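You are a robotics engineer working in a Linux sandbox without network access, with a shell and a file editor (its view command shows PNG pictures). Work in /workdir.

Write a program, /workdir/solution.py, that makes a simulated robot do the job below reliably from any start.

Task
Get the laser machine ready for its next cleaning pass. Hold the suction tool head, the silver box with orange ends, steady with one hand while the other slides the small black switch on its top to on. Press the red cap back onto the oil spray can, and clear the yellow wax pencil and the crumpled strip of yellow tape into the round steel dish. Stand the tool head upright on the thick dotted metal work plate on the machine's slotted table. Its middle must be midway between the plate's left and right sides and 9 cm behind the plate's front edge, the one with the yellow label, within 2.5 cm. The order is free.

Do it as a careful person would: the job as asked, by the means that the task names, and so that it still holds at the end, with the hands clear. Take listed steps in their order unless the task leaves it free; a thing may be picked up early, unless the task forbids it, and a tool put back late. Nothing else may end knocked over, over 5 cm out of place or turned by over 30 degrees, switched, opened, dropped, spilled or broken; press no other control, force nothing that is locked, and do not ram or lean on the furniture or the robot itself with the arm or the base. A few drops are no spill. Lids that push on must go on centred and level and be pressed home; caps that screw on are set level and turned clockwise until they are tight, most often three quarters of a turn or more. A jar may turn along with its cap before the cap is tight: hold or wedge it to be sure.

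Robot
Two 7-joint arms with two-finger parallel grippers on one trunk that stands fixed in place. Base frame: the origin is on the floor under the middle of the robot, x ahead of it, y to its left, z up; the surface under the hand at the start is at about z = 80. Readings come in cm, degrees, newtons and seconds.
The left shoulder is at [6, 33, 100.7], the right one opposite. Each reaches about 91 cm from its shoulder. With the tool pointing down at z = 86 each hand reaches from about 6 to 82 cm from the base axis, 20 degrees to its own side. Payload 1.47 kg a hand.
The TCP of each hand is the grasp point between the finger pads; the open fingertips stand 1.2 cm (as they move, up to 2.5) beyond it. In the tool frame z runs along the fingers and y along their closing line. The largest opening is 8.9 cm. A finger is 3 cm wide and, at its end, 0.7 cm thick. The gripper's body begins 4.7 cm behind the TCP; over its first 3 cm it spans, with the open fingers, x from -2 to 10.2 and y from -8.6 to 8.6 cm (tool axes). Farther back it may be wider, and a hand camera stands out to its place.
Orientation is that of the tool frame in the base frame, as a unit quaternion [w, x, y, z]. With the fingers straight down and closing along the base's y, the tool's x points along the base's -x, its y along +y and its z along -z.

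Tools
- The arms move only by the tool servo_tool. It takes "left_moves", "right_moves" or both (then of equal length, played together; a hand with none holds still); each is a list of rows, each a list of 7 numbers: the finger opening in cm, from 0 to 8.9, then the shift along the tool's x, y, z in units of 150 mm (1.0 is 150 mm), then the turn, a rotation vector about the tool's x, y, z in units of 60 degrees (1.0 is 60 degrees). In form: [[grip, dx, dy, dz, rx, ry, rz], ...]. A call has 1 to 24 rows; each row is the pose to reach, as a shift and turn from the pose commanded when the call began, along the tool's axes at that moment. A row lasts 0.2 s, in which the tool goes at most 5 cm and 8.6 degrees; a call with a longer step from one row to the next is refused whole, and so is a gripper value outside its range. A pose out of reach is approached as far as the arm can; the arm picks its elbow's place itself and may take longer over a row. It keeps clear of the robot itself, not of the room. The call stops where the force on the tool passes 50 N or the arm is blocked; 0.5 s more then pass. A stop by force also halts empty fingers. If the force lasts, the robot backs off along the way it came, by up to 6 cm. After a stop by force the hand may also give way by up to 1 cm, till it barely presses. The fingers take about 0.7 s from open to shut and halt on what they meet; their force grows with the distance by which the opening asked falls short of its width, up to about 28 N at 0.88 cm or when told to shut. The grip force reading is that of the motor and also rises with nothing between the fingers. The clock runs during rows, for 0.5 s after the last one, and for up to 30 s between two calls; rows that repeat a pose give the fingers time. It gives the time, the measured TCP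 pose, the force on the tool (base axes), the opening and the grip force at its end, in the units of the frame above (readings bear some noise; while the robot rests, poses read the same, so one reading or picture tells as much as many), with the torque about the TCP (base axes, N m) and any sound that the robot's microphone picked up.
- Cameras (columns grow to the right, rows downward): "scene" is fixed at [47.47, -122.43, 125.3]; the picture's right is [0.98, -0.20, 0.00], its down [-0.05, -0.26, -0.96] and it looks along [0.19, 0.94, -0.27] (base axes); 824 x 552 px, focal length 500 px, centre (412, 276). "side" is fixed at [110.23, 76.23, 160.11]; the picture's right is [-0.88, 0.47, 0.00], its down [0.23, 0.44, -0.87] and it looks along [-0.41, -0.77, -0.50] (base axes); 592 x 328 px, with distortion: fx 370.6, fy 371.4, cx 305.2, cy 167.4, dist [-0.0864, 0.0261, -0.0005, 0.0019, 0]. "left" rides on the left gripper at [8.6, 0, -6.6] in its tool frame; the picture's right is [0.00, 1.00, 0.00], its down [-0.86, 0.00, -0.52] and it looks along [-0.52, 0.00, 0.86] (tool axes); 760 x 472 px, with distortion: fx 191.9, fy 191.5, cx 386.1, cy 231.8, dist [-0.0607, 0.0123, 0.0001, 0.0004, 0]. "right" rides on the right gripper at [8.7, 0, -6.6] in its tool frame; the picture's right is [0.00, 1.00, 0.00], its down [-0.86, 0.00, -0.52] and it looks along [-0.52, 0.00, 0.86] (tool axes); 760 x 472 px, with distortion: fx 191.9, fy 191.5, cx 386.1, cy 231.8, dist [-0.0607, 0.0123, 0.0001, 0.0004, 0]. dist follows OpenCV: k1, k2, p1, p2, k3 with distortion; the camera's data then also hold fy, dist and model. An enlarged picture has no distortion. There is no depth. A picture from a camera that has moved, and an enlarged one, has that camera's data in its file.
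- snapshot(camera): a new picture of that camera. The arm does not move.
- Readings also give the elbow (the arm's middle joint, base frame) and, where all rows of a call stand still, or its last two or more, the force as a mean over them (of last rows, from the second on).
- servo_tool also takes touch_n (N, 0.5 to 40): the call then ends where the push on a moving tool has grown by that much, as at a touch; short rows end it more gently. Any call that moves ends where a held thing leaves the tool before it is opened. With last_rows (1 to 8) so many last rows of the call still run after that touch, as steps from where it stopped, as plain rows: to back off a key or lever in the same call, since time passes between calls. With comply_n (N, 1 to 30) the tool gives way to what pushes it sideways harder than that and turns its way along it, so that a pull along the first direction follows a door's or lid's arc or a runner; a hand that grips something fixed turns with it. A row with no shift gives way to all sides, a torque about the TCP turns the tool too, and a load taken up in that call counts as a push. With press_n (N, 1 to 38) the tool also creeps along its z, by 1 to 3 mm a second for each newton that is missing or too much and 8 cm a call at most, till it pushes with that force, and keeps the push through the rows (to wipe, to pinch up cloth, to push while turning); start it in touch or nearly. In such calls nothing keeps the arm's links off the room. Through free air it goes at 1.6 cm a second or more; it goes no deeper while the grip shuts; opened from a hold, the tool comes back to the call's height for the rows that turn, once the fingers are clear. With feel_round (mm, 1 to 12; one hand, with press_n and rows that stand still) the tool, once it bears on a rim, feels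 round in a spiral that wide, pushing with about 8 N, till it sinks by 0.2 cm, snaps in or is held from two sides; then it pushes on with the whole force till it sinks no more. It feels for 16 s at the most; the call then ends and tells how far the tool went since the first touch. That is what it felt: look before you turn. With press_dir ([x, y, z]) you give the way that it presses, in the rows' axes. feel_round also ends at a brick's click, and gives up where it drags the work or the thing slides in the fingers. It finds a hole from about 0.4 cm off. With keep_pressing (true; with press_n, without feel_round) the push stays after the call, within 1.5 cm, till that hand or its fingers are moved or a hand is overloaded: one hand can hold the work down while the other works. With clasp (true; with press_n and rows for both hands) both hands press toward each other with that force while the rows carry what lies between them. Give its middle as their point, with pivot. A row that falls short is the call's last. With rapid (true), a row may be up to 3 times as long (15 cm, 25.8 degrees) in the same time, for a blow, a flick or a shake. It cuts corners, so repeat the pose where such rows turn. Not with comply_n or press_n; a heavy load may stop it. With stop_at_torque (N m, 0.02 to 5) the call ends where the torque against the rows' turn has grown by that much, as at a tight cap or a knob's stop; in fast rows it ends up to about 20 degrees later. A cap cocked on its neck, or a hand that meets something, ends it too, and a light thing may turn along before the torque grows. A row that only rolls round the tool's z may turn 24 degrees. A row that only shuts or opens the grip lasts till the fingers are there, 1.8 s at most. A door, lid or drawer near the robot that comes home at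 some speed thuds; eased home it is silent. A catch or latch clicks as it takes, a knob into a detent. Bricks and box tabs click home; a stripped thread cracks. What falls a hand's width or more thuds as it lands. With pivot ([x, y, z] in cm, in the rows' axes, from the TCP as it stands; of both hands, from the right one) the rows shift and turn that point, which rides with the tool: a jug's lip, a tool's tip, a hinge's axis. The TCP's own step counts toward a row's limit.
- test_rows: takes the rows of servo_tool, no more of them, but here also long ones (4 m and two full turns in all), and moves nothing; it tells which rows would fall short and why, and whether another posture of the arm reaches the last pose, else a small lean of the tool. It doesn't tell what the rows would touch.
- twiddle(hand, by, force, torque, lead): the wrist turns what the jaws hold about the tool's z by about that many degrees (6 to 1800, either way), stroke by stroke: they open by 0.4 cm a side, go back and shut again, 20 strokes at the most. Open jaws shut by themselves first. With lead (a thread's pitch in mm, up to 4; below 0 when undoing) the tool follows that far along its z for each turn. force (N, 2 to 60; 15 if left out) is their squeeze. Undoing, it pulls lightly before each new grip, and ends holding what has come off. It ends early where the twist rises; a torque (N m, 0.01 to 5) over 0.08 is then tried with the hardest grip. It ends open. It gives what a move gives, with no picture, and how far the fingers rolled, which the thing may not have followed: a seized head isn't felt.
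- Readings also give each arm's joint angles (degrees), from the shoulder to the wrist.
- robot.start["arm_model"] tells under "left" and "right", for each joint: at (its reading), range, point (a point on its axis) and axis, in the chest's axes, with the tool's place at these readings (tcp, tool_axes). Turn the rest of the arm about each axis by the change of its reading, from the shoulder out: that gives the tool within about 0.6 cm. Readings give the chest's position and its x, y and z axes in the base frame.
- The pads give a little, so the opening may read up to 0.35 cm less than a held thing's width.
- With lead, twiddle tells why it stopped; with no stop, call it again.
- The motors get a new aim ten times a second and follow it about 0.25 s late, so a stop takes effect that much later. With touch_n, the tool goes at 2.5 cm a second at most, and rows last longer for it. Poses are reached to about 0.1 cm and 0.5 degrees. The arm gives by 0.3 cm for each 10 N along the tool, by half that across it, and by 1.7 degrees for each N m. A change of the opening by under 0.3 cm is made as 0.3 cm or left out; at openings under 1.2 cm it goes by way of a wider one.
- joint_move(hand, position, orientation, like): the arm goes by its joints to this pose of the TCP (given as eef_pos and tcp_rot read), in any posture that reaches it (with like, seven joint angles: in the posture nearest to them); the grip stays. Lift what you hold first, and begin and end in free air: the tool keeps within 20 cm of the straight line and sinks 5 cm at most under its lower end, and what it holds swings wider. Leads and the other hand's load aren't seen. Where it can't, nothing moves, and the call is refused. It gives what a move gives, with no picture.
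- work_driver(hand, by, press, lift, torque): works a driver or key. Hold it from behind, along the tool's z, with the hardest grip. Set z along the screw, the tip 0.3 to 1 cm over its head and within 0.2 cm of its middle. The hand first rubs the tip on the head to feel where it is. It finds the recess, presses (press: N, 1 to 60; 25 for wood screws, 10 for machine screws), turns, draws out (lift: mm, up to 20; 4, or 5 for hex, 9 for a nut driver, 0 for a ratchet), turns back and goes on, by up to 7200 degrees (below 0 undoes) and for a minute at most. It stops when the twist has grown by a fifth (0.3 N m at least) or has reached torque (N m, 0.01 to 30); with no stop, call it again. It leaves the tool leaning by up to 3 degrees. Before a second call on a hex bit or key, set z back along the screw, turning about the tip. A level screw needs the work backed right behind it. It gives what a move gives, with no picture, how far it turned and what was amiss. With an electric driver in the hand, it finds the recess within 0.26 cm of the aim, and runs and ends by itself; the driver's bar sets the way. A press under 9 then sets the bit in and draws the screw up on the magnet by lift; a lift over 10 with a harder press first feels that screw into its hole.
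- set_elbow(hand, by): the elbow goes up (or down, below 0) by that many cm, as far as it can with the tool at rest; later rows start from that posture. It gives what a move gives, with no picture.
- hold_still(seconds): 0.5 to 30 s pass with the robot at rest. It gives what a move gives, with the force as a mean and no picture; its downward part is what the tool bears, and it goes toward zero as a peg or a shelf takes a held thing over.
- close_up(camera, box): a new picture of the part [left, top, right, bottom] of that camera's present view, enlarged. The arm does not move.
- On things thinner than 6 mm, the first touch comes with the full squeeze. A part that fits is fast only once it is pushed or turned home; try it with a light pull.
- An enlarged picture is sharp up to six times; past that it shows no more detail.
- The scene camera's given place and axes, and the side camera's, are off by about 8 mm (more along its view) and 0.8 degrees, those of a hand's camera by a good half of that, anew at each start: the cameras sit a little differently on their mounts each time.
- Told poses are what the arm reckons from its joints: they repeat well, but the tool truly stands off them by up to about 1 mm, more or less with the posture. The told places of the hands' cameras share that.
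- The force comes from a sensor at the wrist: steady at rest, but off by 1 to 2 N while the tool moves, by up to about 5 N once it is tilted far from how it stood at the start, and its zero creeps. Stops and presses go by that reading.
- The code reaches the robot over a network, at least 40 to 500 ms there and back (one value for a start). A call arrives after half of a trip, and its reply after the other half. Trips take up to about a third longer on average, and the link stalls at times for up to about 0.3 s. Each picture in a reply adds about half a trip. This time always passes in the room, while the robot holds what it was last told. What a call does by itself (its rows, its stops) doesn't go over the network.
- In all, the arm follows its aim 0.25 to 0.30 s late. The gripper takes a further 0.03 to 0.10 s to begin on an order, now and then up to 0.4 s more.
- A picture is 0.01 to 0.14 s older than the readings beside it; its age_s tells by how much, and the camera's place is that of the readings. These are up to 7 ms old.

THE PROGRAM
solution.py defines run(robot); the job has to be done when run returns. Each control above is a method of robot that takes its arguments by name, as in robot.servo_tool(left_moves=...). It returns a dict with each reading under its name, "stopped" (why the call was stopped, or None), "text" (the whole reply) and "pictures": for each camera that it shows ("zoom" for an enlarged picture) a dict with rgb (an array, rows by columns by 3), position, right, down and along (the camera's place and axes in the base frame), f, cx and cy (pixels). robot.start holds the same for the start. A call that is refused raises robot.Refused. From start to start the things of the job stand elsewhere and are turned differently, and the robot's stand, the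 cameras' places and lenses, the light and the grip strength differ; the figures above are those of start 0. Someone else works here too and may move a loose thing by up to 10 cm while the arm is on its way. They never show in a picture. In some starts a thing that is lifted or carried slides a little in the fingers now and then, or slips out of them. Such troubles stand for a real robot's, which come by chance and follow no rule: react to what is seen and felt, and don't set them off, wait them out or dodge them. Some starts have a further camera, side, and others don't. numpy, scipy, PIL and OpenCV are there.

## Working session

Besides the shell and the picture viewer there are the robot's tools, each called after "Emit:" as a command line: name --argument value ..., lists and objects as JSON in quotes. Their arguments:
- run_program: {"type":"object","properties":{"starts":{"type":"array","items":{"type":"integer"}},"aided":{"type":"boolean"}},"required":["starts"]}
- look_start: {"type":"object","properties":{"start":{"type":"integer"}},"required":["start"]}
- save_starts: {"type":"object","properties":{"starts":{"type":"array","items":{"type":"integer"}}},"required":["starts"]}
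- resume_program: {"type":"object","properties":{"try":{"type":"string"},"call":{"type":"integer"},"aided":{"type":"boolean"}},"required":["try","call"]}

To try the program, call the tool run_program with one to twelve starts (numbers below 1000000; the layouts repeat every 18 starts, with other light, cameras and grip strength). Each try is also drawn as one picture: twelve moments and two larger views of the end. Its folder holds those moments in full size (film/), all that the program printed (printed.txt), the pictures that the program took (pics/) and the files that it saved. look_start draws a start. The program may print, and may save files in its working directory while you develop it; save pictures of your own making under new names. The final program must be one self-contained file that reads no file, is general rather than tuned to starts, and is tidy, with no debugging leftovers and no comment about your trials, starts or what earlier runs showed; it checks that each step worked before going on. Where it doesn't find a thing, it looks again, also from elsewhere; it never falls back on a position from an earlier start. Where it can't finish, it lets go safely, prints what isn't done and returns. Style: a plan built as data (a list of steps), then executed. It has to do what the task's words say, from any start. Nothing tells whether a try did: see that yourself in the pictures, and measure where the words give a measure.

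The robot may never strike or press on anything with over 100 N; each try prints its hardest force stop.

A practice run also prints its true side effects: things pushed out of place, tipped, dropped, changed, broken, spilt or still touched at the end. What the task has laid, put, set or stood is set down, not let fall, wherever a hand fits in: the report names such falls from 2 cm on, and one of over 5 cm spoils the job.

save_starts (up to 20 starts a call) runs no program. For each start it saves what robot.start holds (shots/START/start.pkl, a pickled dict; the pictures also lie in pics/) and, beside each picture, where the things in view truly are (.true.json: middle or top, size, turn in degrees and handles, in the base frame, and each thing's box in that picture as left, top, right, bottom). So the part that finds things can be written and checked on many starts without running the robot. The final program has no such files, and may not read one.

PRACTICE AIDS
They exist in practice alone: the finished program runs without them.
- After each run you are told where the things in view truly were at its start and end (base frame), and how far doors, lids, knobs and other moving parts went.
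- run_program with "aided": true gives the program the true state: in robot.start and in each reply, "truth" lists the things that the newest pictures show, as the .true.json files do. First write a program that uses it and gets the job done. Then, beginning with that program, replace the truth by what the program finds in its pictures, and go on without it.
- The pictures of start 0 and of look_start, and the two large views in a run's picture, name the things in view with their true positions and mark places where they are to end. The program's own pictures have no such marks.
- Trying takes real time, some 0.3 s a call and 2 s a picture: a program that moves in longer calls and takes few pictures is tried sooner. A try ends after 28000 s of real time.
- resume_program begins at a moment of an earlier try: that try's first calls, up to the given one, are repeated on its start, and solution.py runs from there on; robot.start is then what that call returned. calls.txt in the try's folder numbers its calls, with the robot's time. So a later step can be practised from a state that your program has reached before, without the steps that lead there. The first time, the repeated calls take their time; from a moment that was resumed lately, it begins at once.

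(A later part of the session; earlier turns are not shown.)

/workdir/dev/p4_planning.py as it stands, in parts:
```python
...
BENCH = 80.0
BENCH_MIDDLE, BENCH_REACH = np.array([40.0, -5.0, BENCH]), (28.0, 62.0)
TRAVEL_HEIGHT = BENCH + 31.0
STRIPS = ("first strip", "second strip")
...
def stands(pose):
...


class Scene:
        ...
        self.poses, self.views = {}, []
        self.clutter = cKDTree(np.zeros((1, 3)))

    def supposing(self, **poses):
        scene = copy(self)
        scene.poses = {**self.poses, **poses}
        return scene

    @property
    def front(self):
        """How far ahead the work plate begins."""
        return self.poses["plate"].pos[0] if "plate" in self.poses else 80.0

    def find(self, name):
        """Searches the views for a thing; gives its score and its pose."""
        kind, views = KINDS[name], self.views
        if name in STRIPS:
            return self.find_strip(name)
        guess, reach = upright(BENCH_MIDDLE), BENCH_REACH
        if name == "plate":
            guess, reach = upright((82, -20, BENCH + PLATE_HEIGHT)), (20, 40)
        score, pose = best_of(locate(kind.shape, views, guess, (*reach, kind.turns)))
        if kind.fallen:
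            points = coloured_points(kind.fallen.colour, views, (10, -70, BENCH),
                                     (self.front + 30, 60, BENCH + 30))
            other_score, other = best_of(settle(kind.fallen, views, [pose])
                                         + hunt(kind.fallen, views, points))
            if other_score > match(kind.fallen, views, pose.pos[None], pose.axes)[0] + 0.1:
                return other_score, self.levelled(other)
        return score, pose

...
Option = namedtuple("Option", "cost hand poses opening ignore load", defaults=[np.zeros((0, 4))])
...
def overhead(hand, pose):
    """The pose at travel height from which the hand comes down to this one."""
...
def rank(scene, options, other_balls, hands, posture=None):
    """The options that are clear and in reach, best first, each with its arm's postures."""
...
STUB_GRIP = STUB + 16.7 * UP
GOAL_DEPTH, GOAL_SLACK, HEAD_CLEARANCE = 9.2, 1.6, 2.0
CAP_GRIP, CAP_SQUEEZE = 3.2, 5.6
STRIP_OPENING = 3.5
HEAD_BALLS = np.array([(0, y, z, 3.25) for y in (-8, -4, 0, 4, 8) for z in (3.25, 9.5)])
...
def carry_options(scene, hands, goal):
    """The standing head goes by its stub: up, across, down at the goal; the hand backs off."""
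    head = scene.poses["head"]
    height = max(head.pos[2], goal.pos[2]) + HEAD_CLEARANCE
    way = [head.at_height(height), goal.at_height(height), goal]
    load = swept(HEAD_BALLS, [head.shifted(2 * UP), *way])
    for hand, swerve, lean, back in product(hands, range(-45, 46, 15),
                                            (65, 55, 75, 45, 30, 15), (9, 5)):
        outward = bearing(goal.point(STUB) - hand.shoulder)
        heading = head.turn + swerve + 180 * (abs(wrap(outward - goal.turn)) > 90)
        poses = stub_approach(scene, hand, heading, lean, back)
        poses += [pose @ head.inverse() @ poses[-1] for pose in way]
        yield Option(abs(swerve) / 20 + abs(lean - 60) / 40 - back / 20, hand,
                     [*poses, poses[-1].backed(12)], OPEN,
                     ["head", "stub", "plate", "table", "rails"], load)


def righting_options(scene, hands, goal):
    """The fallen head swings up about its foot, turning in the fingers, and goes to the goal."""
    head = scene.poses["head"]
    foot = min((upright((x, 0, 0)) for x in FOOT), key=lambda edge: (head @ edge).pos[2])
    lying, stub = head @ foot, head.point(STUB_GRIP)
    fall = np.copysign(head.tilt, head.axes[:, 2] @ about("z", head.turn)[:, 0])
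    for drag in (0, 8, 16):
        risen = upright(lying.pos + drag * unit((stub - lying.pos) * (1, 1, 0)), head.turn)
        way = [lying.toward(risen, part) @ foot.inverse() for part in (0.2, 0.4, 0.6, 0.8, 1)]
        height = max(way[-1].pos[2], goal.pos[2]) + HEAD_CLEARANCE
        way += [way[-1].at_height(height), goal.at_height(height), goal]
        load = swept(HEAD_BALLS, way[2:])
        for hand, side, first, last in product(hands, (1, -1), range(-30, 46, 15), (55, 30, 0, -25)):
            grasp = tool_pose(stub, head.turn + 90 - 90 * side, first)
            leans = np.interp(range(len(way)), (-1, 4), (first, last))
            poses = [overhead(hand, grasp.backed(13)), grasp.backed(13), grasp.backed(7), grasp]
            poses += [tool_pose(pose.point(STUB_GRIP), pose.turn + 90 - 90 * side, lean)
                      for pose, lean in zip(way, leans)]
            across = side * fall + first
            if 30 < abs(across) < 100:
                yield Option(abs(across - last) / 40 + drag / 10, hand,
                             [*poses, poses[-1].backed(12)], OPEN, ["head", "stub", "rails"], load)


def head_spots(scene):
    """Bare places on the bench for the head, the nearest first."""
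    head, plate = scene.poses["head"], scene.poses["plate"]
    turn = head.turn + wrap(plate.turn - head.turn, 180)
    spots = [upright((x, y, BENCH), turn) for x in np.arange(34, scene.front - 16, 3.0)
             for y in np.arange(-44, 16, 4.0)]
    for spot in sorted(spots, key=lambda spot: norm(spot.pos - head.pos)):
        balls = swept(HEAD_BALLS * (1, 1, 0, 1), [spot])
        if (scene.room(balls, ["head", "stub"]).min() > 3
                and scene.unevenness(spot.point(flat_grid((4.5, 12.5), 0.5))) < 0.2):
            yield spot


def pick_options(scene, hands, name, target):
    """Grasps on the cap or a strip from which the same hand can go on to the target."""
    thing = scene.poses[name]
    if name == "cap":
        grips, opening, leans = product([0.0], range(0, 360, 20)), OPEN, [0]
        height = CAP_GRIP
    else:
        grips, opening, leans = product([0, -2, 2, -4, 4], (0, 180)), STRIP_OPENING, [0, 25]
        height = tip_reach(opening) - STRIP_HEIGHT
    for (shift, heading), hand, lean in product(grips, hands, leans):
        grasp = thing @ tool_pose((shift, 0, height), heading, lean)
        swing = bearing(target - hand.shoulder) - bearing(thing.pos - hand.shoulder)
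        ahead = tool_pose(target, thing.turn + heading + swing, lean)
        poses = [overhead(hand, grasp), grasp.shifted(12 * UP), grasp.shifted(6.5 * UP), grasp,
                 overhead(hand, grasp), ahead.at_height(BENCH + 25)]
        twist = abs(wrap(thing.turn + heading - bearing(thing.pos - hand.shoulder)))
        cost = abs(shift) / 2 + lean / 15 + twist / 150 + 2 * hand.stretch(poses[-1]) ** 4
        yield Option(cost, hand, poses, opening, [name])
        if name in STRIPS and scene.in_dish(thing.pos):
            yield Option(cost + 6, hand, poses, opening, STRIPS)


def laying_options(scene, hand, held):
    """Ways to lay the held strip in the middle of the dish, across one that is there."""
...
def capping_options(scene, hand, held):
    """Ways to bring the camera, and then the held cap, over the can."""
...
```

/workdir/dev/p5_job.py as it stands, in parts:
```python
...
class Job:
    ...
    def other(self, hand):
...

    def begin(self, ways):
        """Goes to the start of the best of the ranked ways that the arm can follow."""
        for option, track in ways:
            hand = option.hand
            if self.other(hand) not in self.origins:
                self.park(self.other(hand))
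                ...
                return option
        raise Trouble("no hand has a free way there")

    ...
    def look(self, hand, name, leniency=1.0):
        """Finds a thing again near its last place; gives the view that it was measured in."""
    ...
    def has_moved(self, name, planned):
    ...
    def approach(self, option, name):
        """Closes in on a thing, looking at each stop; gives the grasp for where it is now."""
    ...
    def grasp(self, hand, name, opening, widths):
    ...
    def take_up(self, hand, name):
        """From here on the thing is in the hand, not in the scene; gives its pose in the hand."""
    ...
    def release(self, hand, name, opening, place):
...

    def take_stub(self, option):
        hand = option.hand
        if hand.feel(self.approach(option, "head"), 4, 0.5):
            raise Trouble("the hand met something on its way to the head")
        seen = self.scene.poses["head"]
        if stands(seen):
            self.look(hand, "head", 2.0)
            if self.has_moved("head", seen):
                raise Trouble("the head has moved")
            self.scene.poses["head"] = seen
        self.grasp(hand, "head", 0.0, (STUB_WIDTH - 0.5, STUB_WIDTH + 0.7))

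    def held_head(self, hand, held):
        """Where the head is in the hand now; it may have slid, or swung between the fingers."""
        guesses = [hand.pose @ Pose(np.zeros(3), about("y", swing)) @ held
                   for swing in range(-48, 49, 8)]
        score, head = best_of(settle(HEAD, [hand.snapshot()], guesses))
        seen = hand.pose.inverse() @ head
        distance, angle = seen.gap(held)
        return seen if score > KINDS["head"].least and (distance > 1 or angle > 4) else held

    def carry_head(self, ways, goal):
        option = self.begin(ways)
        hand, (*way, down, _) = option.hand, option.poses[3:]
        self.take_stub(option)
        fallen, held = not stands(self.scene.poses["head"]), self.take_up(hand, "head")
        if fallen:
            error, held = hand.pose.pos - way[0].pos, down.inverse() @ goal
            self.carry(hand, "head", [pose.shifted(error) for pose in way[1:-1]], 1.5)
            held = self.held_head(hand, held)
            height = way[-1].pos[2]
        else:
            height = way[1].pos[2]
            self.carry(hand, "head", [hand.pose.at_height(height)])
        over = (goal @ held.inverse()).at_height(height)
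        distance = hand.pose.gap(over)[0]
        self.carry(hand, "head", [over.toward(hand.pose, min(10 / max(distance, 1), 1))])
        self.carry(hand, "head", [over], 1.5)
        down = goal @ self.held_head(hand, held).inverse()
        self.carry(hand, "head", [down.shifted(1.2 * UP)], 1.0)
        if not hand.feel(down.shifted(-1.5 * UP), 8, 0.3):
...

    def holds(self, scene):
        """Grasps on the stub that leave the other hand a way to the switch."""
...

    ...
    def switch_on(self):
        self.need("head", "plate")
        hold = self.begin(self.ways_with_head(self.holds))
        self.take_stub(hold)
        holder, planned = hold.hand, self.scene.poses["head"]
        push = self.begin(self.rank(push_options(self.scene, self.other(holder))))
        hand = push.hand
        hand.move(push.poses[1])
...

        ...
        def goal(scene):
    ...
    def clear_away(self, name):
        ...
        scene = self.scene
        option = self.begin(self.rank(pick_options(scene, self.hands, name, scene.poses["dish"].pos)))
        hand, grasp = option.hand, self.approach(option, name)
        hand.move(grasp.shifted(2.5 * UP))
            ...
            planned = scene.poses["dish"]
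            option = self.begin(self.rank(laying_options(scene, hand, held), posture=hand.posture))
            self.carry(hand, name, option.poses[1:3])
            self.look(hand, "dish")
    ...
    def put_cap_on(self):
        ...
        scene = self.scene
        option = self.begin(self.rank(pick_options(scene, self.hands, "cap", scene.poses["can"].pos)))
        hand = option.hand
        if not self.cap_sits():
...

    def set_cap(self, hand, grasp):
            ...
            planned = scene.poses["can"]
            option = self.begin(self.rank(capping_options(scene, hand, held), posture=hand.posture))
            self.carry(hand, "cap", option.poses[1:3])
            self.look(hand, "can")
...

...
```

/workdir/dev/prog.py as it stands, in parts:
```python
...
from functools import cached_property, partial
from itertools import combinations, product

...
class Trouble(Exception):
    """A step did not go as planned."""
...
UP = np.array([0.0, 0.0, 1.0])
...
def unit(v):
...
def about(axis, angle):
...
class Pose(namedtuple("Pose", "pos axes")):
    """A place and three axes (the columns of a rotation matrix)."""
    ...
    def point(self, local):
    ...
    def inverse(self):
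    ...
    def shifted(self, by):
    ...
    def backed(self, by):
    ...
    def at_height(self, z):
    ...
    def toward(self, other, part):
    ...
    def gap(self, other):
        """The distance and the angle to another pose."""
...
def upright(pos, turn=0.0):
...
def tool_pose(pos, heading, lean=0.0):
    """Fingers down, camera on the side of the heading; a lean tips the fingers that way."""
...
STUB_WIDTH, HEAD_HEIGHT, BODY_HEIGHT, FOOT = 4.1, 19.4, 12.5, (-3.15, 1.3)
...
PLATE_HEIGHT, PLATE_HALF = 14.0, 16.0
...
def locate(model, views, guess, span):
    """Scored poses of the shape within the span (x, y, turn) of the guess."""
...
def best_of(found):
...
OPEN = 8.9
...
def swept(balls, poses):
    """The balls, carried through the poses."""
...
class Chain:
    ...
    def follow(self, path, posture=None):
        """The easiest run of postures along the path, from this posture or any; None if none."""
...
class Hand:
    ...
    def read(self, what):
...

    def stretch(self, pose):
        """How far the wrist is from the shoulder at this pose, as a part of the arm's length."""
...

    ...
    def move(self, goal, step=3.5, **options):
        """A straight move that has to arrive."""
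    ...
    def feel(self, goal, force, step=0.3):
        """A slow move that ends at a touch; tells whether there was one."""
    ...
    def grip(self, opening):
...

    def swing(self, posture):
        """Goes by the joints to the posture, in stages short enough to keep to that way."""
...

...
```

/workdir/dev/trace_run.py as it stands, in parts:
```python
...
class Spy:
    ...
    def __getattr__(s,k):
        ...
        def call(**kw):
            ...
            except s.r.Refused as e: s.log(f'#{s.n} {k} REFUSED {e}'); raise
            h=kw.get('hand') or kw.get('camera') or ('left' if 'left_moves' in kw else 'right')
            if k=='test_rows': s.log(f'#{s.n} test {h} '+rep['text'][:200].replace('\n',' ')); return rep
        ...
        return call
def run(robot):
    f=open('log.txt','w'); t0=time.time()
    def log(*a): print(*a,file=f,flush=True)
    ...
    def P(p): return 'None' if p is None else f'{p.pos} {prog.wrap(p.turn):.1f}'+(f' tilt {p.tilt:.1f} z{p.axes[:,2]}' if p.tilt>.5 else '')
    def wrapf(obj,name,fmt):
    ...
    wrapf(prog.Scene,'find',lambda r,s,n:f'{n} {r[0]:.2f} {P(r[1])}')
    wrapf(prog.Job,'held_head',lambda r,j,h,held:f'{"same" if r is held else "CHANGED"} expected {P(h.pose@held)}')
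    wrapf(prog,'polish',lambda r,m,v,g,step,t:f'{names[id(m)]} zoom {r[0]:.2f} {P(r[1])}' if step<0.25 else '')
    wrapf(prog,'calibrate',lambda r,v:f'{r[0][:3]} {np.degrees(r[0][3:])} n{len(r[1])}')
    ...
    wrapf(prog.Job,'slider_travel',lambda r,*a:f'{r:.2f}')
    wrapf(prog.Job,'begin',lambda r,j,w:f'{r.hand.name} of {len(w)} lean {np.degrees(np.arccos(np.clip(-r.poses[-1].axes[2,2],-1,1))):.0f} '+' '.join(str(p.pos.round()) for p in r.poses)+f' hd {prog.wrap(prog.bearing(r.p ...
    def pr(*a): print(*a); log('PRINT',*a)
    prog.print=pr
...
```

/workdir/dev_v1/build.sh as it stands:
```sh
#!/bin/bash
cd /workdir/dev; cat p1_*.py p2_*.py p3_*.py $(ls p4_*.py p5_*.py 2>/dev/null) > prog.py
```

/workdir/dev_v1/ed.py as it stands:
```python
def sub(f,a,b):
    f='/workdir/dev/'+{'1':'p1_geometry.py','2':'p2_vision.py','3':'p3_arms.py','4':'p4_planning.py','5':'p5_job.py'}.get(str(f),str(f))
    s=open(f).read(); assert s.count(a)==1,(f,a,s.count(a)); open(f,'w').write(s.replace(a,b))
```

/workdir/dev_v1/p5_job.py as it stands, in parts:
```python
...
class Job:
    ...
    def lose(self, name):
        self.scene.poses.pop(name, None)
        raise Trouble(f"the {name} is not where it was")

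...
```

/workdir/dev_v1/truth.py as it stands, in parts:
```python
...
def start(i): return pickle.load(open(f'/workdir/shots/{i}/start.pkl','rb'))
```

```bash
cd /workdir && cat > tmp/e.py <<'EOF'
import sys; sys.path.insert(0,'dev')
from ed import sub
# ---- planning
sub(4,'''        guess, reach = upright(BENCH_MIDDLE), BENCH_REACH
        if name == "plate":
            guess, reach = upright((82, -20, BENCH + PLATE_HEIGHT)), (20, 40)
        score, pose = best_of(locate(kind.shape, views, guess, (*reach, kind.turns)))
''','''        areas = {"plate": [ON_MACHINE], "head": [ON_BENCH, ON_MACHINE]}.get(name, [ON_BENCH])
        score, pose = best_of(best_of(locate(kind.shape, views, middle, (*reach, kind.turns)))
                              for middle, reach in areas)
''')
sub(4,'''BENCH_MIDDLE, BENCH_REACH = np.array([40.0, -5.0, BENCH]), (28.0, 62.0)
''','''ON_BENCH = upright((42, -5, BENCH)), (30, 62)
ON_MACHINE = upright((82, -20, BENCH + PLATE_HEIGHT)), (20, 40)
''')
sub(4,'''GOAL_DEPTH, GOAL_SLACK, HEAD_CLEARANCE = 9.2, 1.6, 2.0
''','''STUB_SQUEEZE = STUB_WIDTH - 1.0
HEAD_TORQUE = 0.021  # N m on the wrist for each degree that the hanging head leans
GOAL_DEPTH, GOAL_SLACK, HEAD_CLEARANCE = 9.2, 1.6, 2.3
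''')
sub(4,'''product(hands, range(-45, 46, 15),
                                            (65, 55, 75, 45, 30, 15), (9, 5)):''','''product(hands, range(-20, 21, 10),
                                            (65, 55, 75, 45, 30, 15), (9, 5)):''')
a=open('dev/p4_planning.py').read(); i=a.index('def righting_options'); j=a.index('def head_spots')
a=a[:i]+'''def righting_options(scene, hands, goal):
    """The fallen head swings up about its foot, turning between the pads, and goes to the goal."""
    head = scene.poses["head"]
    foot = min((upright((x, 0, 0)) for x in FOOT), key=lambda edge: (head @ edge).pos[2])
    lying, stub = head @ foot, head.point(STUB_GRIP)
    fall = np.copysign(head.tilt, head.axes[:, 2] @ about("z", head.turn)[:, 0])
    for drag in (0, 5, 10):
        risen = upright(lying.pos + drag * unit((stub - lying.pos) * (1, 1, 0)), head.turn)
        way = [lying.toward(risen, part) @ foot.inverse() for part in (0.25, 0.5, 0.75, 1)]
        height = max(way[-1].pos[2], goal.pos[2]) + HEAD_CLEARANCE
        way[-1:] = [way[-1].at_height(height), goal.at_height(height), goal]
        load = swept(HEAD_BALLS, way[2:])
        for hand, side, lean in product(hands, (1, -1), range(-30, 76, 15)):
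            poses = [tool_pose(pose.point(STUB_GRIP), pose.turn + 90 - 90 * side, lean)
                     for pose in (head, *way)]
            if -85 < side * fall + lean < 100:
                hover = poses[0].backed(13)
                yield Option(abs(lean - 25) / 40 + drag / 10, hand,
                             [overhead(hand, hover), hover, poses[0].backed(7), *poses,
                              poses[-1].backed(12)], OPEN, ["head", "stub", "rails"], load)


'''+a[j:]
open('dev/p4_planning.py','w').write(a)
sub(4,'''        cost = abs(shift) / 2 + lean / 15 + twist / 150 + 2 * hand.stretch(poses[-1]) ** 4
''','''        cost = (abs(shift) / 2 + lean / 15 + twist / 150 + 2 * hand.stretch(poses[-1]) ** 4
                + max(-hand.side * thing.pos[1] - 8, 0) / 3)
''')
# ---- arms
sub(3,'''    def stretch(self, pose):''','''    @property
    def torque(self):
        """The torque on the tool, in the tool's own axes."""
        return self.read("moment") @ self.pose.axes

    def stretch(self, pose):''')
sub(3,'''    def swing(self, posture):''','''    def pause(self):
        self.reply = self.robot.hold_still(seconds=0.5)

    def swing(self, posture):''')
# ---- job
a=open('dev/p5_job.py').read(); i=a.index('    def take_stub'); j=a.index('    def holds(self, scene)')
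a=a[:i]+'''    def take_stub(self, option):
        """Grips the head's stub; gives the torque that the empty hand read there."""
        hand = option.hand
        if hand.feel(self.approach(option, "head"), 4, 0.5):
            raise Trouble("the hand met something on its way to the head")
        seen = self.scene.poses["head"]
        if stands(seen):
            self.look(hand, "head", 2.0)
            if self.has_moved("head", seen):
                raise Trouble("the head has moved")
            self.scene.poses["head"] = seen
        hand.pause()
        tare = hand.torque
        self.grasp(hand, "head", STUB_SQUEEZE, (STUB_WIDTH - 0.5, STUB_WIDTH + 0.7))
        return tare

    def plumb(self, hand, axis, tare):
        """Turns the hand about the head's long axis till the head hangs straight."""
        for _ in range(4):
            if abs((hand.torque - tare) @ axis) > 5 * HEAD_TORQUE:
                hand.pause()
            lean = (hand.torque - tare) @ axis / HEAD_TORQUE
            if abs(lean) <= 5:
                return
            turn = Rotation.from_rotvec(np.clip(lean, -15, 15) * axis, degrees=True).as_matrix()
            self.carry(hand, "head", [hand.pose @ Pose(np.zeros(3), turn)])
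        raise Trouble("the head does not hang straight")

    def carry_head(self, ways, goal):
        option = self.begin(ways, "head")
        hand, (grasp, *way, down, _) = option.hand, option.poses[3:]
        tare = self.take_stub(option)
        standing, held = stands(self.scene.poses["head"]), self.take_up(hand, "head")
        if not standing:
            held = down.inverse() @ goal
        error, down = hand.pose.pos - grasp.pos, goal @ held.inverse()
        way = [pose.shifted(error) for pose in way[:-1]] + [down.at_height(way[-1].pos[2])]
        self.carry(hand, "head", way, 3.5 if standing else 1.5)
        self.plumb(hand, held.axes[:, 1], tare)
        if hand.pose.pos[2] > down.pos[2] + 5:
            self.carry(hand, "head", [hand.pose.at_height(down.pos[2] + 3)])
        if not hand.feel(Pose(down.pos - 1.5 * UP, hand.pose.axes), 12, 0.4):
            raise Trouble("the head does not come to rest")
        self.release(hand, "head", OPEN, goal)
        hand.move(down.backed(12), 2.0)
        self.look(hand, "head")

    def ways_with_head(self, plan):
        """What the plan offers; a head that is fallen or badly placed first goes to a good spot."""
        standing = stands(self.scene.poses["head"])
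        ways = plan(self.scene) if standing else []
        if not ways:
            moves = carry_options if standing else righting_options
            for spot in islice(head_spots(self.scene), 25):
                carries = self.rank(moves(self.scene, self.hands, spot))
                if carries and len(plan(self.scene.supposing(head=spot))) > 2:
                    self.carry_head(carries, spot)
                    return plan(self.scene)
        return ways

'''+a[j:]
open('dev/p5_job.py','w').write(a)
sub(1,'combinations, product','combinations, islice, product')
sub(5,'''    def begin(self, ways):
        """Goes to the start of the best of the ranked ways that the arm can follow."""''','''    def begin(self, ways, name):
        """Goes to the start of the best of the ranked ways to a thing that the arm can follow."""''')
sub(5,'''        raise Trouble("no hand has a free way there")''','''        self.scene.poses.pop(name, None)
        raise Trouble(f"no hand has a free way to the {name}")''')
sub(5,'self.begin(self.ways_with_head(self.holds))','self.begin(self.ways_with_head(self.holds), "head")')
sub(5,'self.other(holder))))\n        hand = push','self.other(holder))), "head")\n        hand = push')
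sub(5,'''        option = self.begin(self.rank(pick_options(scene, self.hands, name, scene.poses["dish"].pos)))
''','''        picks = pick_options(scene, self.hands, name, scene.poses["dish"].pos)
        option = self.begin(self.rank(picks), name)
''')
sub(5,'''            option = self.begin(self.rank(laying_options(scene, hand, held), posture=hand.posture))
''','''            ways = self.rank(laying_options(scene, hand, held), posture=hand.posture)
            option = self.begin(ways, "dish")
''')
sub(5,'''        option = self.begin(self.rank(pick_options(scene, self.hands, "cap", scene.poses["can"].pos)))
''','''        picks = pick_options(scene, self.hands, "cap", scene.poses["can"].pos)
        option = self.begin(self.rank(picks), "cap")
''')
sub(5,'''            option = self.begin(self.rank(capping_options(scene, hand, held), posture=hand.posture))
''','''            ways = self.rank(capping_options(scene, hand, held), posture=hand.posture)
            option = self.begin(ways, "can")
''')
# ---- tracing
sub('trace_run.py','''    wrapf(prog.Job,'held_head',lambda r,j,h,held:f'{"same" if r is held else "CHANGED"} expected {P(h.pose@held)}')
''','')
sub('trace_run.py','lambda r,j,w:','lambda r,j,w,n:')
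sub('trace_run.py',"h=kw.get('hand') or kw.get('camera') or ('left' if 'left_moves' in kw else 'right')","h=kw.get('hand') or kw.get('camera') or ('left' if 'left_moves' in kw else 'right' if 'right_moves' in kw else s.h); s.h=h")
sub('trace_run.py','def run(robot):\n',"def run(robot,done=(),drop=None,keep=False):\n    '''done: steps taken as done; drop(job,hand,name,poses,n) may let the thing fall.'''\n    if 'arm_model' not in robot.start: robot.start.update(arm_model=pickle.load(open('/workdir/shots/0/start.pkl','rb'))['arm_model'],pictures={})\n")
sub('trace_run.py','''    def pr(*a):''','''    J=prog.Job
    if not hasattr(J,'init0'): J.init0,J.carry0,J.plumb0=J.__init__,J.carry,J.plumb
    count={}
    def init(s,r): J.init0(s,r); s.achieved|=set(done)
    def carry(s,hand,name,poses,step=3.5):
        count[name]=count.get(name,0)+1
        at=drop and drop(s,hand,name,poses,count[name])
        if at is not None:
            J.carry0(s,hand,name,at,step); o=hand.opening; log('INJECT DROP',name)
            hand.grip(min(8.9,hand.width+2)); hand.pause(); hand.grip(o); raise prog.Trouble('test drop')
        J.carry0(s,hand,name,poses,step)
    def plumb(s,hand,axis,tare):
        log('   > plumb in',round((hand.torque-tare)@axis/prog.HEAD_TORQUE,1)); J.plumb0(s,hand,axis,tare); log('   > plumb out',round((hand.torque-tare)@axis/prog.HEAD_TORQUE,1))
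    J.__init__,J.carry,J.plumb=init,carry,plumb
    def pr(*a):''')
EOF
python tmp/e.py && bash dev/build.sh && cat > solution.py <<'EOF'
import sys; sys.path.insert(0,'/workdir/dev')
import trace_run
def run(robot): trace_run.run(robot,done=('switch','cap','first strip','second strip'))
EOF
```

```text
(no output)
```

Emit:
resume_program --try "013_start6" --call 166 --aided true

```text
start 6: the program ran to its end; ended at 504 s after 137 calls; force stops 0; side effects: tool head tipped; tool head was dropped, not set down; suction tool head was let fall 4 cm into its place; picture: runs/018_start6/film.png
truly, at the start (base frame, cm): suction tool head middle [50.7, -10.9, 89.7], turned -90.0 degrees; tool head switch middle [50.4, -18.7, 92.8], slid to 0.0 (shut 0.0, open 0.9); penetrating oil can middle [39.7, 31.1, 88.1], turned -126.0 degrees; wax pencil middle [42.5, -26.3, 80.4], turned -13.0 degrees; steel parts dish middle [34.7, 0.1, 82.1], turned 110.0 degrees; crumpled tape middle [24.0, -22.5, 80.2], turned -145.0 degrees; metal work plate middle [98.6, -23.2, 92.0], turned -90.0 degrees; lid middle [27.0, 23.5, 82.3], turned -90.0 degrees; load key middle [47.8, 37.0, 88.1], slid to -0.0 (shut 0.0, open 0.4); chuck turn key middle [52.4, 35.6, 88.1], slid to -0.0 (shut 0.0, open 0.4); sooty test piece middle [51.5, 8.5, 80.4], turned -102.0 degrees; head up key middle [52.4, 39.9, 88.1], slid to -0.0 (shut 0.0, open 0.4); rusty test piece middle [55.0, 16.5, 80.4], turned -82.0 degrees; park key middle [47.8, 43.5, 88.1], slid to -0.0 (shut 0.0, open 0.4); power dial middle [57.9, 37.5, 88.3], turned to 60.0 degrees (shut 0.0, open 120.0); head down key middle [52.4, 44.2, 88.1], slid to -0.0 (shut 0.0, open 0.4)
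truly, at the end (base frame, cm): suction tool head middle [60.4, -24.0, 83.4], turned -104.0 degrees; tool head switch middle [61.2, -33.1, 84.4], slid to 0.9 (shut 0.0, open 0.9); penetrating oil can middle [39.8, 31.0, 88.1], turned -126.0 degrees; wax pencil middle [34.5, -0.1, 81.8], turned -9.0 degrees; steel parts dish middle [34.7, 0.1, 82.1], turned 110.0 degrees; crumpled tape middle [35.1, -0.6, 82.2], turned -136.0 degrees; metal work plate middle [98.6, -23.2, 92.0], turned -90.0 degrees; start key middle [47.8, 60.0, 88.1], slid to -0.0 (shut 0.0, open 0.4); stop key middle [47.8, 53.5, 88.1], slid to -0.0 (shut 0.0, open 0.4); lid middle [39.8, 31.0, 95.3], turned -90.0 degrees; park key middle [47.8, 43.5, 88.1], slid to -0.0 (shut 0.0, open 0.4); head right key middle [52.4, 57.1, 88.1], slid to -0.0 (shut 0.0, open 0.4); head left key middle [52.4, 61.4, 88.1], slid to -0.0 (shut 0.0, open 0.4); table out key middle [52.4, 52.8, 88.1], slid to -0.0 (shut 0.0, open 0.4); table in key middle [52.4, 48.5, 88.1], slid to -0.0 (shut 0.0, open 0.4); load key middle [47.8, 37.0, 88.1], slid to -0.0 (shut 0.0, open 0.4)
truly, parts that move: tool head switch slides from 0 (shut) to 9 (open) mm: 0 at the start, 0 to 9 on the way, 9 at the end; load key slides from 0 (shut) to 4 (open) mm: -0 at the start, -0 to -0 on the way, -0 at the end; chuck turn key slides from 0 (shut) to 4 (open) mm: -0 at the start, -0 to -0 on the way, -0 at the end; head up key slides from 0 (shut) to 4 (open) mm: -0 at the start, -0 to -0 on the way, -0 at the end; park key slides from 0 (shut) to 4 (open) mm: -0 at the start, -0 to -0 on the way, -0 at the end; power dial turns from 0 (shut) to 120 (open) degrees: 60 at the start, 60 to 60 on the way, 60 at the end; head down key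 slides from 0 (shut) to 4 (open) mm: -0 at the start, -0 to -0 on the way, -0 at the end; start key slides from 0 (shut) to 4 (open) mm: -0 at the start, -0 to -0 on the way, -0 at the end
Trying to stand the tool head on the work plate: the right hand did not arrive: stopped in row 5 (right hand): the held thing left the tool; the commanded pose is now the measured one
Trying to stand the tool head on the work plate: the hand met something on its way to the head
Trying to stand the tool head on the work plate: the hand met something on its way to the head
Trying to stand the tool head on the work plate: the hand met something on its way to the head
Trying to stand the tool head on the work plate: the hand met something on its way to the head
Trying to stand the tool head on the work plate: the hand met something on its way to the head
Trying to stand the tool head on the work plate: the hand met something on its way to the head
Trying to stand the tool head on the work plate: the hand met something on its way to the head
Not done: stand the tool head on the work plate
```

```bash
cd /workdir && grep -v "joint l\|joint r\|snapshot\|close_up\|calibrate" runs/018_start6/log.txt | sed 's/ el\[[^]]*\]//; s/ q\[[^]]*\]//; s/  */ /g' | cut -c1-220 | sed -n '8,75p'
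```

```text
 > locate head n10 0.13 [61.33 3.03 94. ] 80.9
 > settle whole n10 0.25 [ 51.31 -10.63 79.46] -119.9 tilt 10.3 z[0.17 0.05 0.98]
 > hunt whole pts1345 0.94 [ 69.62 -28.42 89.24] 0.3 tilt 111.4 z[-0.93 -0.02 -0.36]
 > find head 0.94 [ 69.62 -28.42 89.24] 0.3 tilt 111.4 z[-0.93 -0.02 -0.36]
 > locate cap n10 0.17 [66.8 41.13 80. ] 0.0
 > settle cap n10 0.32 [67.56 43.81 82.43] 21.3 tilt 49.2 z[-0.48 -0.59 0.65]
 > hunt cap pts1500 0.60 [39.64 30.46 97.19] -158.2 tilt 170.3 z[ 0. 0.17 -0.99]
 > find cap 0.60 [39.64 30.46 97.19] -158.2 tilt 170.3 z[ 0. 0.17 -0.99]
 > hunt second strip pts0 -inf None
 > hunt second strip pts1500 0.74 [34.95 -0.69 82.31] -137.5 tilt 5.9 z[0.1 0.02 0.99]
 > find first strip 0.74 [34.95 -0.69 82.31] -137.3 tilt 5.2 z[0.07 0.06 1. ]
 > hunt second strip pts0 -inf None
 > hunt second strip pts680 0.74 [34.97 -0.67 82.29] -137.4 tilt 174.9 z[-0.07 -0.05 -1. ]
 > hunt second strip pts1080 0.74 [34.95 -0.69 82.33] 42.4 tilt 174.8 z[-0.09 -0.02 -1. ]
 > find second strip -inf None
#29 test right every row is in reach
 > begin right of 8 lean 30 [ 47. -23. 111.] [ 47. -23. 94.] [ 50. -23. 89.] [ 54. -23. 83.] [ 52. -22. 91.] [ 54. -21. 98.] [ 59. -21. 103.] [ 65. -20. 105.] [ 52. -34. 105.] [ 52. -34. 97.] [ 46. -34. 107.] hd -3
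#30 t330 servo r p[ 47.43 -23.15 94.28] F[ 0. -0.4 -0.6] M[ 0.05 -0.05 0.02] w8.88 gf0.0 
 > locate whole n1 1.01 [ 69.68 -28.25 89.24] 1.5 tilt 111.4 z[-0.93 -0.04 -0.36]
#32 t331 servo r p[ 50.51 -23.28 89.2 ] F[ 0.4 -0.2 -0.8] M[ 0.02 -0.02 0. ] w8.88 gf0.0 
 > locate whole n1 0.86 [ 69.65 -28.45 89.24] 0.6 tilt 111.4 z[-0.93 -0.02 -0.36]
#34 t335 servo r {'touch_n': 4} p[ 53.95 -23.35 83.08] F[ 0.2 -0.2 -0.6] M[ 0.04 -0.02 0.03] w8.88 gf0.1 
#35 t336 hold_ r p[ 53.95 -23.35 83.11] F[-0.1 -0.2 -0.4] M[ 0.02 -0.05 0.02] w8.88 gf0.2 
#36 t338 servo r p[ 53.9 -23.27 83.13] F[-1.5 1.9 0.5] M[ 0.05 -0.04 0.16] w4.08 gf26.0 
#37 t339 servo r p[ 52.02 -22.34 91.28] F[ 0.2 -0.2 -5.5] M[0.14 0.13 0.1 ] w4.04 gf26.6 
#38 t341 servo r p[ 54.02 -21.49 98.63] F[ 0.1 -0.5 0. ] M[ 0.07 -0.01 0.04] w3.08 gf0.0 stopped in row 5 (right hand): the held thing left the tool; the commanded pose is now the measured one
PRINT Trying to stand the tool head on the work plate: the right hand did not arrive: stopped in row 5 (right hand): the held thing left the tool; the commanded pose is now the measured one
#39 t343 servo r p[ 54.03 -21.45 98.65] F[ 0. -0.5 -0.3] M[ 0.08 -0.03 0.03] w8.88 gf0.1 
#40 t344 servo r p[ 53.98 -21.45 104.59] F[ 0.6 -0.8 -0.1] M[0.12 0.06 0.06] w8.88 gf0.0 
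#41 t345 servo r p[ 54. -21.48 110.99] F[ 0.6 -0.2 -0.7] M[0.04 0.01 0.02] w8.88 gf0.0 
 TRUTH head [60.4, -24.0, 83.4] yaw -104.0 tilt 76
 > locate head n10 0.17 [54.87 4.1 80. ] -162.3
 > locate head n10 0.11 [62.3 10.8 94. ] 92.8
 > settle whole n10 0.19 [57.37 4.87 80.16] -177.4 tilt 26.2 z[-0.13 -0.42 0.9 ]
 > hunt whole pts1131 0.83 [ 51.49 -22.04 80.69] -13.2 tilt 74.4 z[ 0.94 -0.22 0.27]
 > find head 0.83 [ 51.49 -22.04 80.69] -13.2 tilt 74.4 z[ 0.94 -0.22 0.27]
 > hunt second strip pts0 -inf None
 > hunt second strip pts617 0.84 [35.11 -0.61 82.13] 43.4 tilt 174.0 z[-0.02 -0.1 -0.99]
 > hunt second strip pts1038 0.84 [35.1 -0.59 82.14] 43.2 tilt 5.2 z[0.06 0.06 1. ]
 > find second strip -inf None
#73 test right every row is in reach
 > begin right of 3 lean 0 [ 61. -22. 111.] [ 68. -20. 98.] [ 68. -20. 92.] [ 68. -20. 85.] [ 66. -20. 90.] [ 62. -19. 93.] [ 57. -18. 96.] [ 52. -16. 99.] [ 43. -18. 99.] [ 43. -18. 97.] [ 43. -18. 109.] hd 177
#74 t410 servo r p[ 68.49 -20.23 97.85] F[ 0.1 -0.3 -0.4] M[0.05 0. 0. ] w8.88 gf0.0 
 > locate whole n1 0.96 [ 51.36 -21.7 80.69] -14.7 tilt 74.4 z[ 0.93 -0.24 0.27]
#76 t411 servo r p[ 68.41 -20.27 91.97] F[ 0.2 -0.1 -0.5] M[0.02 0.02 0.01] w8.88 gf0.1 
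 > locate whole n1 0.76 [ 51.42 -21.74 80.69] -14.4 tilt 74.4 z[ 0.93 -0.23 0.27]
#78 t415 servo r {'touch_n': 4} p[ 68.51 -20.3 85.98] F[ 0.2 -0.1 0.7] M[-0.01 0.01 0. ] w8.88 gf0.0 stopped in row 15 (right hand): the force on the tool changed by as much as was asked; the commanded pose now 
PRINT Trying to stand the tool head on the work plate: the hand met something on its way to the head
#79 t417 servo r p[ 68.45 -20.33 91.92] F[ 0.3 -0.4 -0.4] M[0.08 0.04 0. ] w8.88 gf0.0 
#80 t419 servo r p[ 57.22 -20.19 110.95] F[ 0.4 -0.5 -0.6] M[0.08 0.06 0. ] w8.88 gf0.2 
#82 test right every row is in reach
 > begin right of 3 lean 0 [ 62. -22. 111.] [ 68. -20. 98.] [ 68. -20. 92.] [ 68. -20. 85.] [ 66. -20. 90.] [ 62. -19. 93.] [ 57. -17. 96.] [ 52. -16. 99.] [ 43. -14. 99.] [ 43. -14. 97.] [ 43. -14. 109.] hd 177
#83 t423 servo r p[ 68.41 -20.27 97.87] F[ 0.2 0.1 -0.3] M[-0.01 0.02 0.01] w8.88 gf0.1 
 > locate whole n1 0.98 [ 51.39 -21.74 80.69] -14.4 tilt 74.4 z[ 0.93 -0.23 0.27]
#85 t424 servo r p[ 68.45 -20.21 92.07] F[ 0.3 -0.1 0.8] M[0.04 0.04 0. ] w8.88 gf0.0 
 > locate whole n1 0.76 [ 51.42 -21.64 80.69] -14.7 tilt 74.4 z[ 0.93 -0.24 0.27]
#87 t428 servo r {'touch_n': 4} p[ 68.5 -20.26 85.98] F[0. 0.2 0.8] M[-0.02 0.04 -0.01] w8.88 gf0.0 stopped in row 15 (right hand): the force on the tool changed by as much as was asked; the commanded pose now 
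PRINT Trying to stand the tool head on the work plate: the hand met something on its way to the head
#88 t430 servo r p[ 68.48 -20.31 91.97] F[ 0.4 -0.2 0. ] M[0.04 0.05 0. ] w8.88 gf0.2 
#89 t432 servo r p[ 57.24 -20.25 110.92] F[ 0. -0.3 -0.4] M[0.06 0. 0.01] w8.88 gf0.0 
#91 test right every row is in reach
 > begin right of 3 lean 0 [ 61. -22. 111.] [ 68. -20. 98.] [ 68. -20. 92.] [ 68. -20. 85.] [ 66. -20. 90.] [ 62. -19. 93.] [ 57. -17. 96.] [ 52. -16. 99.] [ 43. -14. 99.] [ 43. -14. 97.] [ 43. -14. 109.] hd 177
#92 t436 servo r p[ 68.37 -20.18 97.84] F[ 0.1 -0.4 -0.5] M[ 0.07 -0.01 0. ] w8.88 gf0.0 
 > locate whole n1 0.94 [ 51.46 -21.77 80.69] -14.3 tilt 74.4 z[ 0.93 -0.23 0.27]
#94 t438 servo r p[ 68.5 -20.27 91.9 ] F[ 0.3 -0.1 -0.2] M[0.03 0.03 0. ] w8.88 gf0.0 
 > locate whole n1 0.75 [ 51.36 -21.7 80.69] -14.4 tilt 74.4 z[ 0.93 -0.23 0.27]
#96 t442 servo r {'touch_n': 4} p[ 68.47 -20.24 85.96] F[ 0.2 -0.1 0.6] M[0.01 0.06 0. ] w8.88 gf0.1 stopped in row 14 (right hand): the force on the tool changed by as much as was asked; the commanded pose now 
PRINT Trying to stand the tool head on the work plate: the hand met something on its way to the head
```

View /workdir/runs/018_start6/film.png

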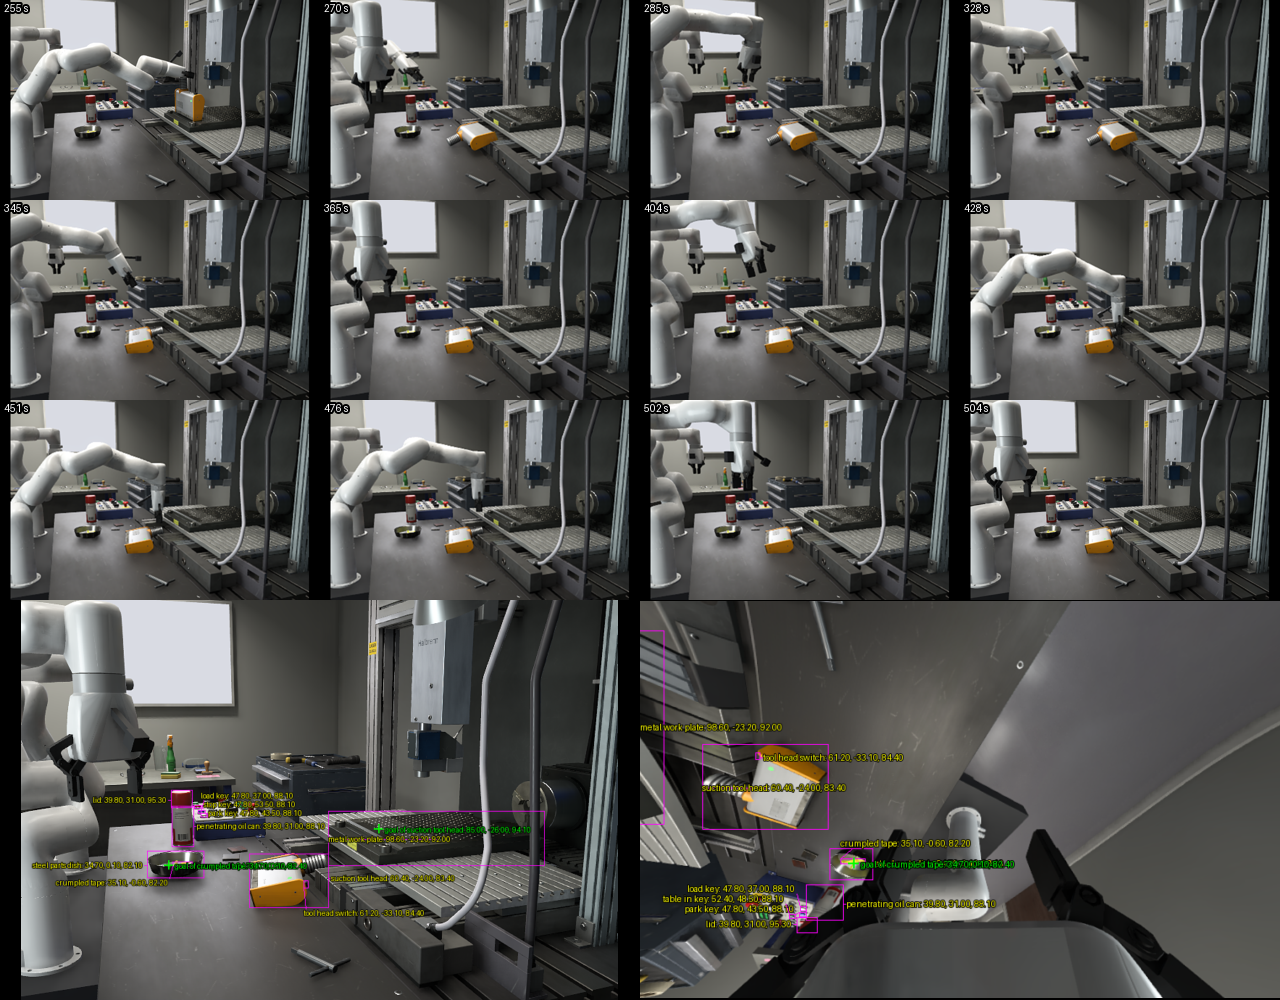

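```bash
cd /workdir && cat > tmp/e.py <<'EOF'
import sys; sys.path.insert(0,'dev')
from ed import sub
a=open('dev/p4_planning.py').read(); i=a.index('def righting_options'); j=a.index('def head_spots')
a=a[:i]+'''def righting_options(scene, hands, goal):
    """The fallen head is swung up about its foot, lifted and taken to the goal.

    The hand turns with it as far as it can; for the rest the stub turns between the pads.
    """
    head = scene.poses["head"]
    foot = min((upright((x, 0, 0)) for x in FOOT), key=lambda edge: (head @ edge).pos[2])
    lying, parts = head @ foot, np.linspace(0, 1, 5)
    fall = np.copysign(head.tilt, head.axes[:, 2] @ about("z", head.turn)[:, 0])
    for left in (0, 12, 24, 36):
        risen = upright(lying.pos + 0.5 * UP, head.turn)
        swing = [lying.toward(risen, part) @ foot.inverse()
                 for part in parts * max(1 - left / head.tilt, 0)]
        hanging = upright(swing[-1].point(STUB_GRIP), head.turn) @ upright(-STUB_GRIP)
        height = max(lying.pos[2], goal.pos[2]) + HEAD_CLEARANCE
        way = [hanging.at_height(height), goal.at_height(height), goal]
        load = swept(HEAD_BALLS, [swing[-1], *way])
        for hand, side, first, last in product(hands, (1, -1), range(-30, 76, 15), (65, 40, 15, -15)):
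            across = side * fall + first
            if -85 < across < 100:
                leans = [*(first + parts * (last - first)), last, last, last]
                poses = [tool_pose(pose.point(STUB_GRIP), pose.turn + 90 - 90 * side, lean)
                         for pose, lean in zip(swing + way, leans)]
                hover = poses[0].backed(13)
                start = overhead(hand, Pose(hover.pos, poses[4].axes))
                yield Option(abs(across - last) / 30 + left / 12, hand,
                             [start, hover, poses[0].backed(7), *poses, poses[-1].backed(12)],
                             STUB_WIDTH + 2.4, ["head", "stub", "rails"], load)


'''+a[j:]
open('dev/p4_planning.py','w').write(a)
a=open('dev/p5_job.py').read(); i=a.index('    def take_stub'); j=a.index('    def plumb')
a=a[:i]+'''    def take_stub(self, option):
        hand, grasp = option.hand, self.approach(option, "head")
        seen = self.scene.poses["head"]
        if hand.feel(grasp, 4, 0.5):
            if stands(seen) or hand.pose.gap(grasp)[0] > 1.6:
                raise Trouble("the hand met something on its way to the head")
            hand.move(hand.pose.backed(0.2))
        if stands(seen):
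            self.look(hand, "head", 2.0)
            if self.has_moved("head", seen):
                raise Trouble("the head has moved")
            self.scene.poses["head"] = seen
        self.grasp(hand, "head", STUB_SQUEEZE, (STUB_WIDTH - 0.5, STUB_WIDTH + 0.7))

'''+a[j:]
open('dev/p5_job.py','w').write(a)
sub(5,'''        tare = self.take_stub(option)
        standing, held = stands(self.scene.poses["head"]), self.take_up(hand, "head")
        if not standing:
            held = down.inverse() @ goal
        error, down = hand.pose.pos - grasp.pos, goal @ held.inverse()
        way = [pose.shifted(error) for pose in way[:-1]] + [down.at_height(way[-1].pos[2])]
        self.carry(hand, "head", way, 3.5 if standing else 1.5)
        self.plumb(hand, held.axes[:, 1], tare)
''','''        hand.pause()
        tare = hand.torque
        self.take_stub(option)
        standing, held = stands(self.scene.poses["head"]), self.take_up(hand, "head")
        if not standing:
            held = down.inverse() @ goal
        error, down = hand.pose.pos - grasp.pos, goal @ held.inverse()
        self.carry(hand, "head", [pose.shifted(error) for pose in way[:-1]], 3.5 if standing else 1.2)
        over = down.at_height(way[-1].pos[2])
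        distance = hand.pose.gap(over)[0]
        if distance > 12:
            self.carry(hand, "head", [over.toward(hand.pose, 8 / distance)], 2.5)
        self.carry(hand, "head", [over], 1.5)
        self.plumb(hand, held.axes[:, 1], tare)
''')
EOF
python tmp/e.py && bash dev/build.sh && cat > dev/show.sh <<'EOF'
#!/bin/bash
grep -v "joint l\|joint r\|snapshot\|close_up\|calibrate" /workdir/runs/$1/log.txt | sed 's/ el\[[^]]*\]//; s/ q\[[^]]*\]//; s/  */ /g; s/stopped in row//; s/; the commanded.*//; s/the force on the tool changed by as much as was asked/touch/; s/(\(left\|right\) hand)//; s/servo //; s/{.touch_n.: \([0-9]*\)}/T\1/' | cut -c1-200
EOF
```

```text
(no output)
```

Emit:
resume_program --try "013_start6" --call 166 --aided true

```text
start 6: the program ran to its end; ended at 774 s after 220 calls; force stops 0; side effects: tool head tipped; picture: runs/019_start6/film.png
truly, at the start (base frame, cm): suction tool head middle [50.7, -10.9, 89.7], turned -90.0 degrees; tool head switch middle [50.4, -18.7, 92.8], slid to 0.0 (shut 0.0, open 0.9); penetrating oil can middle [39.7, 31.1, 88.1], turned -126.0 degrees; wax pencil middle [42.5, -26.3, 80.4], turned -13.0 degrees; steel parts dish middle [34.7, 0.1, 82.1], turned 110.0 degrees; crumpled tape middle [24.0, -22.5, 80.2], turned -145.0 degrees; metal work plate middle [98.6, -23.2, 92.0], turned -90.0 degrees; lid middle [27.0, 23.5, 82.3], turned -90.0 degrees; load key middle [47.8, 37.0, 88.1], slid to -0.0 (shut 0.0, open 0.4); chuck turn key middle [52.4, 35.6, 88.1], slid to -0.0 (shut 0.0, open 0.4); sooty test piece middle [51.5, 8.5, 80.4], turned -102.0 degrees; head up key middle [52.4, 39.9, 88.1], slid to -0.0 (shut 0.0, open 0.4); rusty test piece middle [55.0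, 16.5, 80.4], turned -82.0 degrees; park key middle [47.8, 43.5, 88.1], slid to -0.0 (shut 0.0, open 0.4); power dial middle [57.9, 37.5, 88.3], turned to 60.0 degrees (shut 0.0, open 120.0); head down key middle [52.4, 44.2, 88.1], slid to -0.0 (shut 0.0, open 0.4)
truly, at the end (base frame, cm): suction tool head middle [60.8, -28.6, 85.5], turned -89.0 degrees; tool head switch middle [58.2, -37.4, 84.3], slid to 0.9 (shut 0.0, open 0.9); penetrating oil can middle [39.8, 31.0, 88.1], turned -126.0 degrees; wax pencil middle [34.5, -0.1, 81.8], turned -9.0 degrees; steel parts dish middle [34.7, 0.1, 82.1], turned 110.0 degrees; crumpled tape middle [35.1, -0.6, 82.2], turned -136.0 degrees; metal work plate middle [98.6, -23.2, 92.0], turned -90.0 degrees; start key middle [47.8, 60.0, 88.1], slid to -0.0 (shut 0.0, open 0.4); stop key middle [47.8, 53.5, 88.1], slid to -0.0 (shut 0.0, open 0.4); lid middle [39.8, 31.0, 95.3], turned -90.0 degrees; park key middle [47.8, 43.5, 88.1], slid to -0.0 (shut 0.0, open 0.4); head right key middle [52.4, 57.1, 88.1], slid to -0.0 (shut 0.0, open 0.4); head left key middle [52.4, 61.4, 88.1], slid to -0.0 (shut 0.0, open 0.4); table out key middle [52.4, 52.8, 88.1], slid to -0.0 (shut 0.0, open 0.4); table in key middle [52.4, 48.5, 88.1], slid to -0.0 (shut 0.0, open 0.4); load key middle [47.8, 37.0, 88.1], slid to -0.0 (shut 0.0, open 0.4)
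truly, parts that move: tool head switch slides from 0 (shut) to 9 (open) mm: 0 at the start, 0 to 9 on the way, 9 at the end; load key slides from 0 (shut) to 4 (open) mm: -0 at the start, -0 to -0 on the way, -0 at the end; chuck turn key slides from 0 (shut) to 4 (open) mm: -0 at the start, -0 to -0 on the way, -0 at the end; head up key slides from 0 (shut) to 4 (open) mm: -0 at the start, -0 to -0 on the way, -0 at the end; park key slides from 0 (shut) to 4 (open) mm: -0 at the start, -0 to -0 on the way, -0 at the end; power dial turns from 0 (shut) to 120 (open) degrees: 60 at the start, 60 to 60 on the way, 60 at the end; head down key slides from 0 (shut) to 4 (open) mm: -0 at the start, -0 to -0 on the way, -0 at the end; start key slides from 0 (shut) to 4 (open) mm: -0 at the start, -0 to -0 on the way, -0 at the end
Trying to stand the tool head on the work plate: no hand has a free way to the head
Trying to stand the tool head on the work plate: no hand has a free way to the head
Trying to stand the tool head on the work plate: no hand has a free way to the head
Trying to stand the tool head on the work plate: no hand has a free way to the head
Trying to stand the tool head on the work plate: no hand has a free way to the head
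Trying to stand the tool head on the work plate: no hand has a free way to the head
Trying to stand the tool head on the work plate: no hand has a free way to the head
Trying to stand the tool head on the work plate: no hand has a free way to the head
Not done: stand the tool head on the work plate
```

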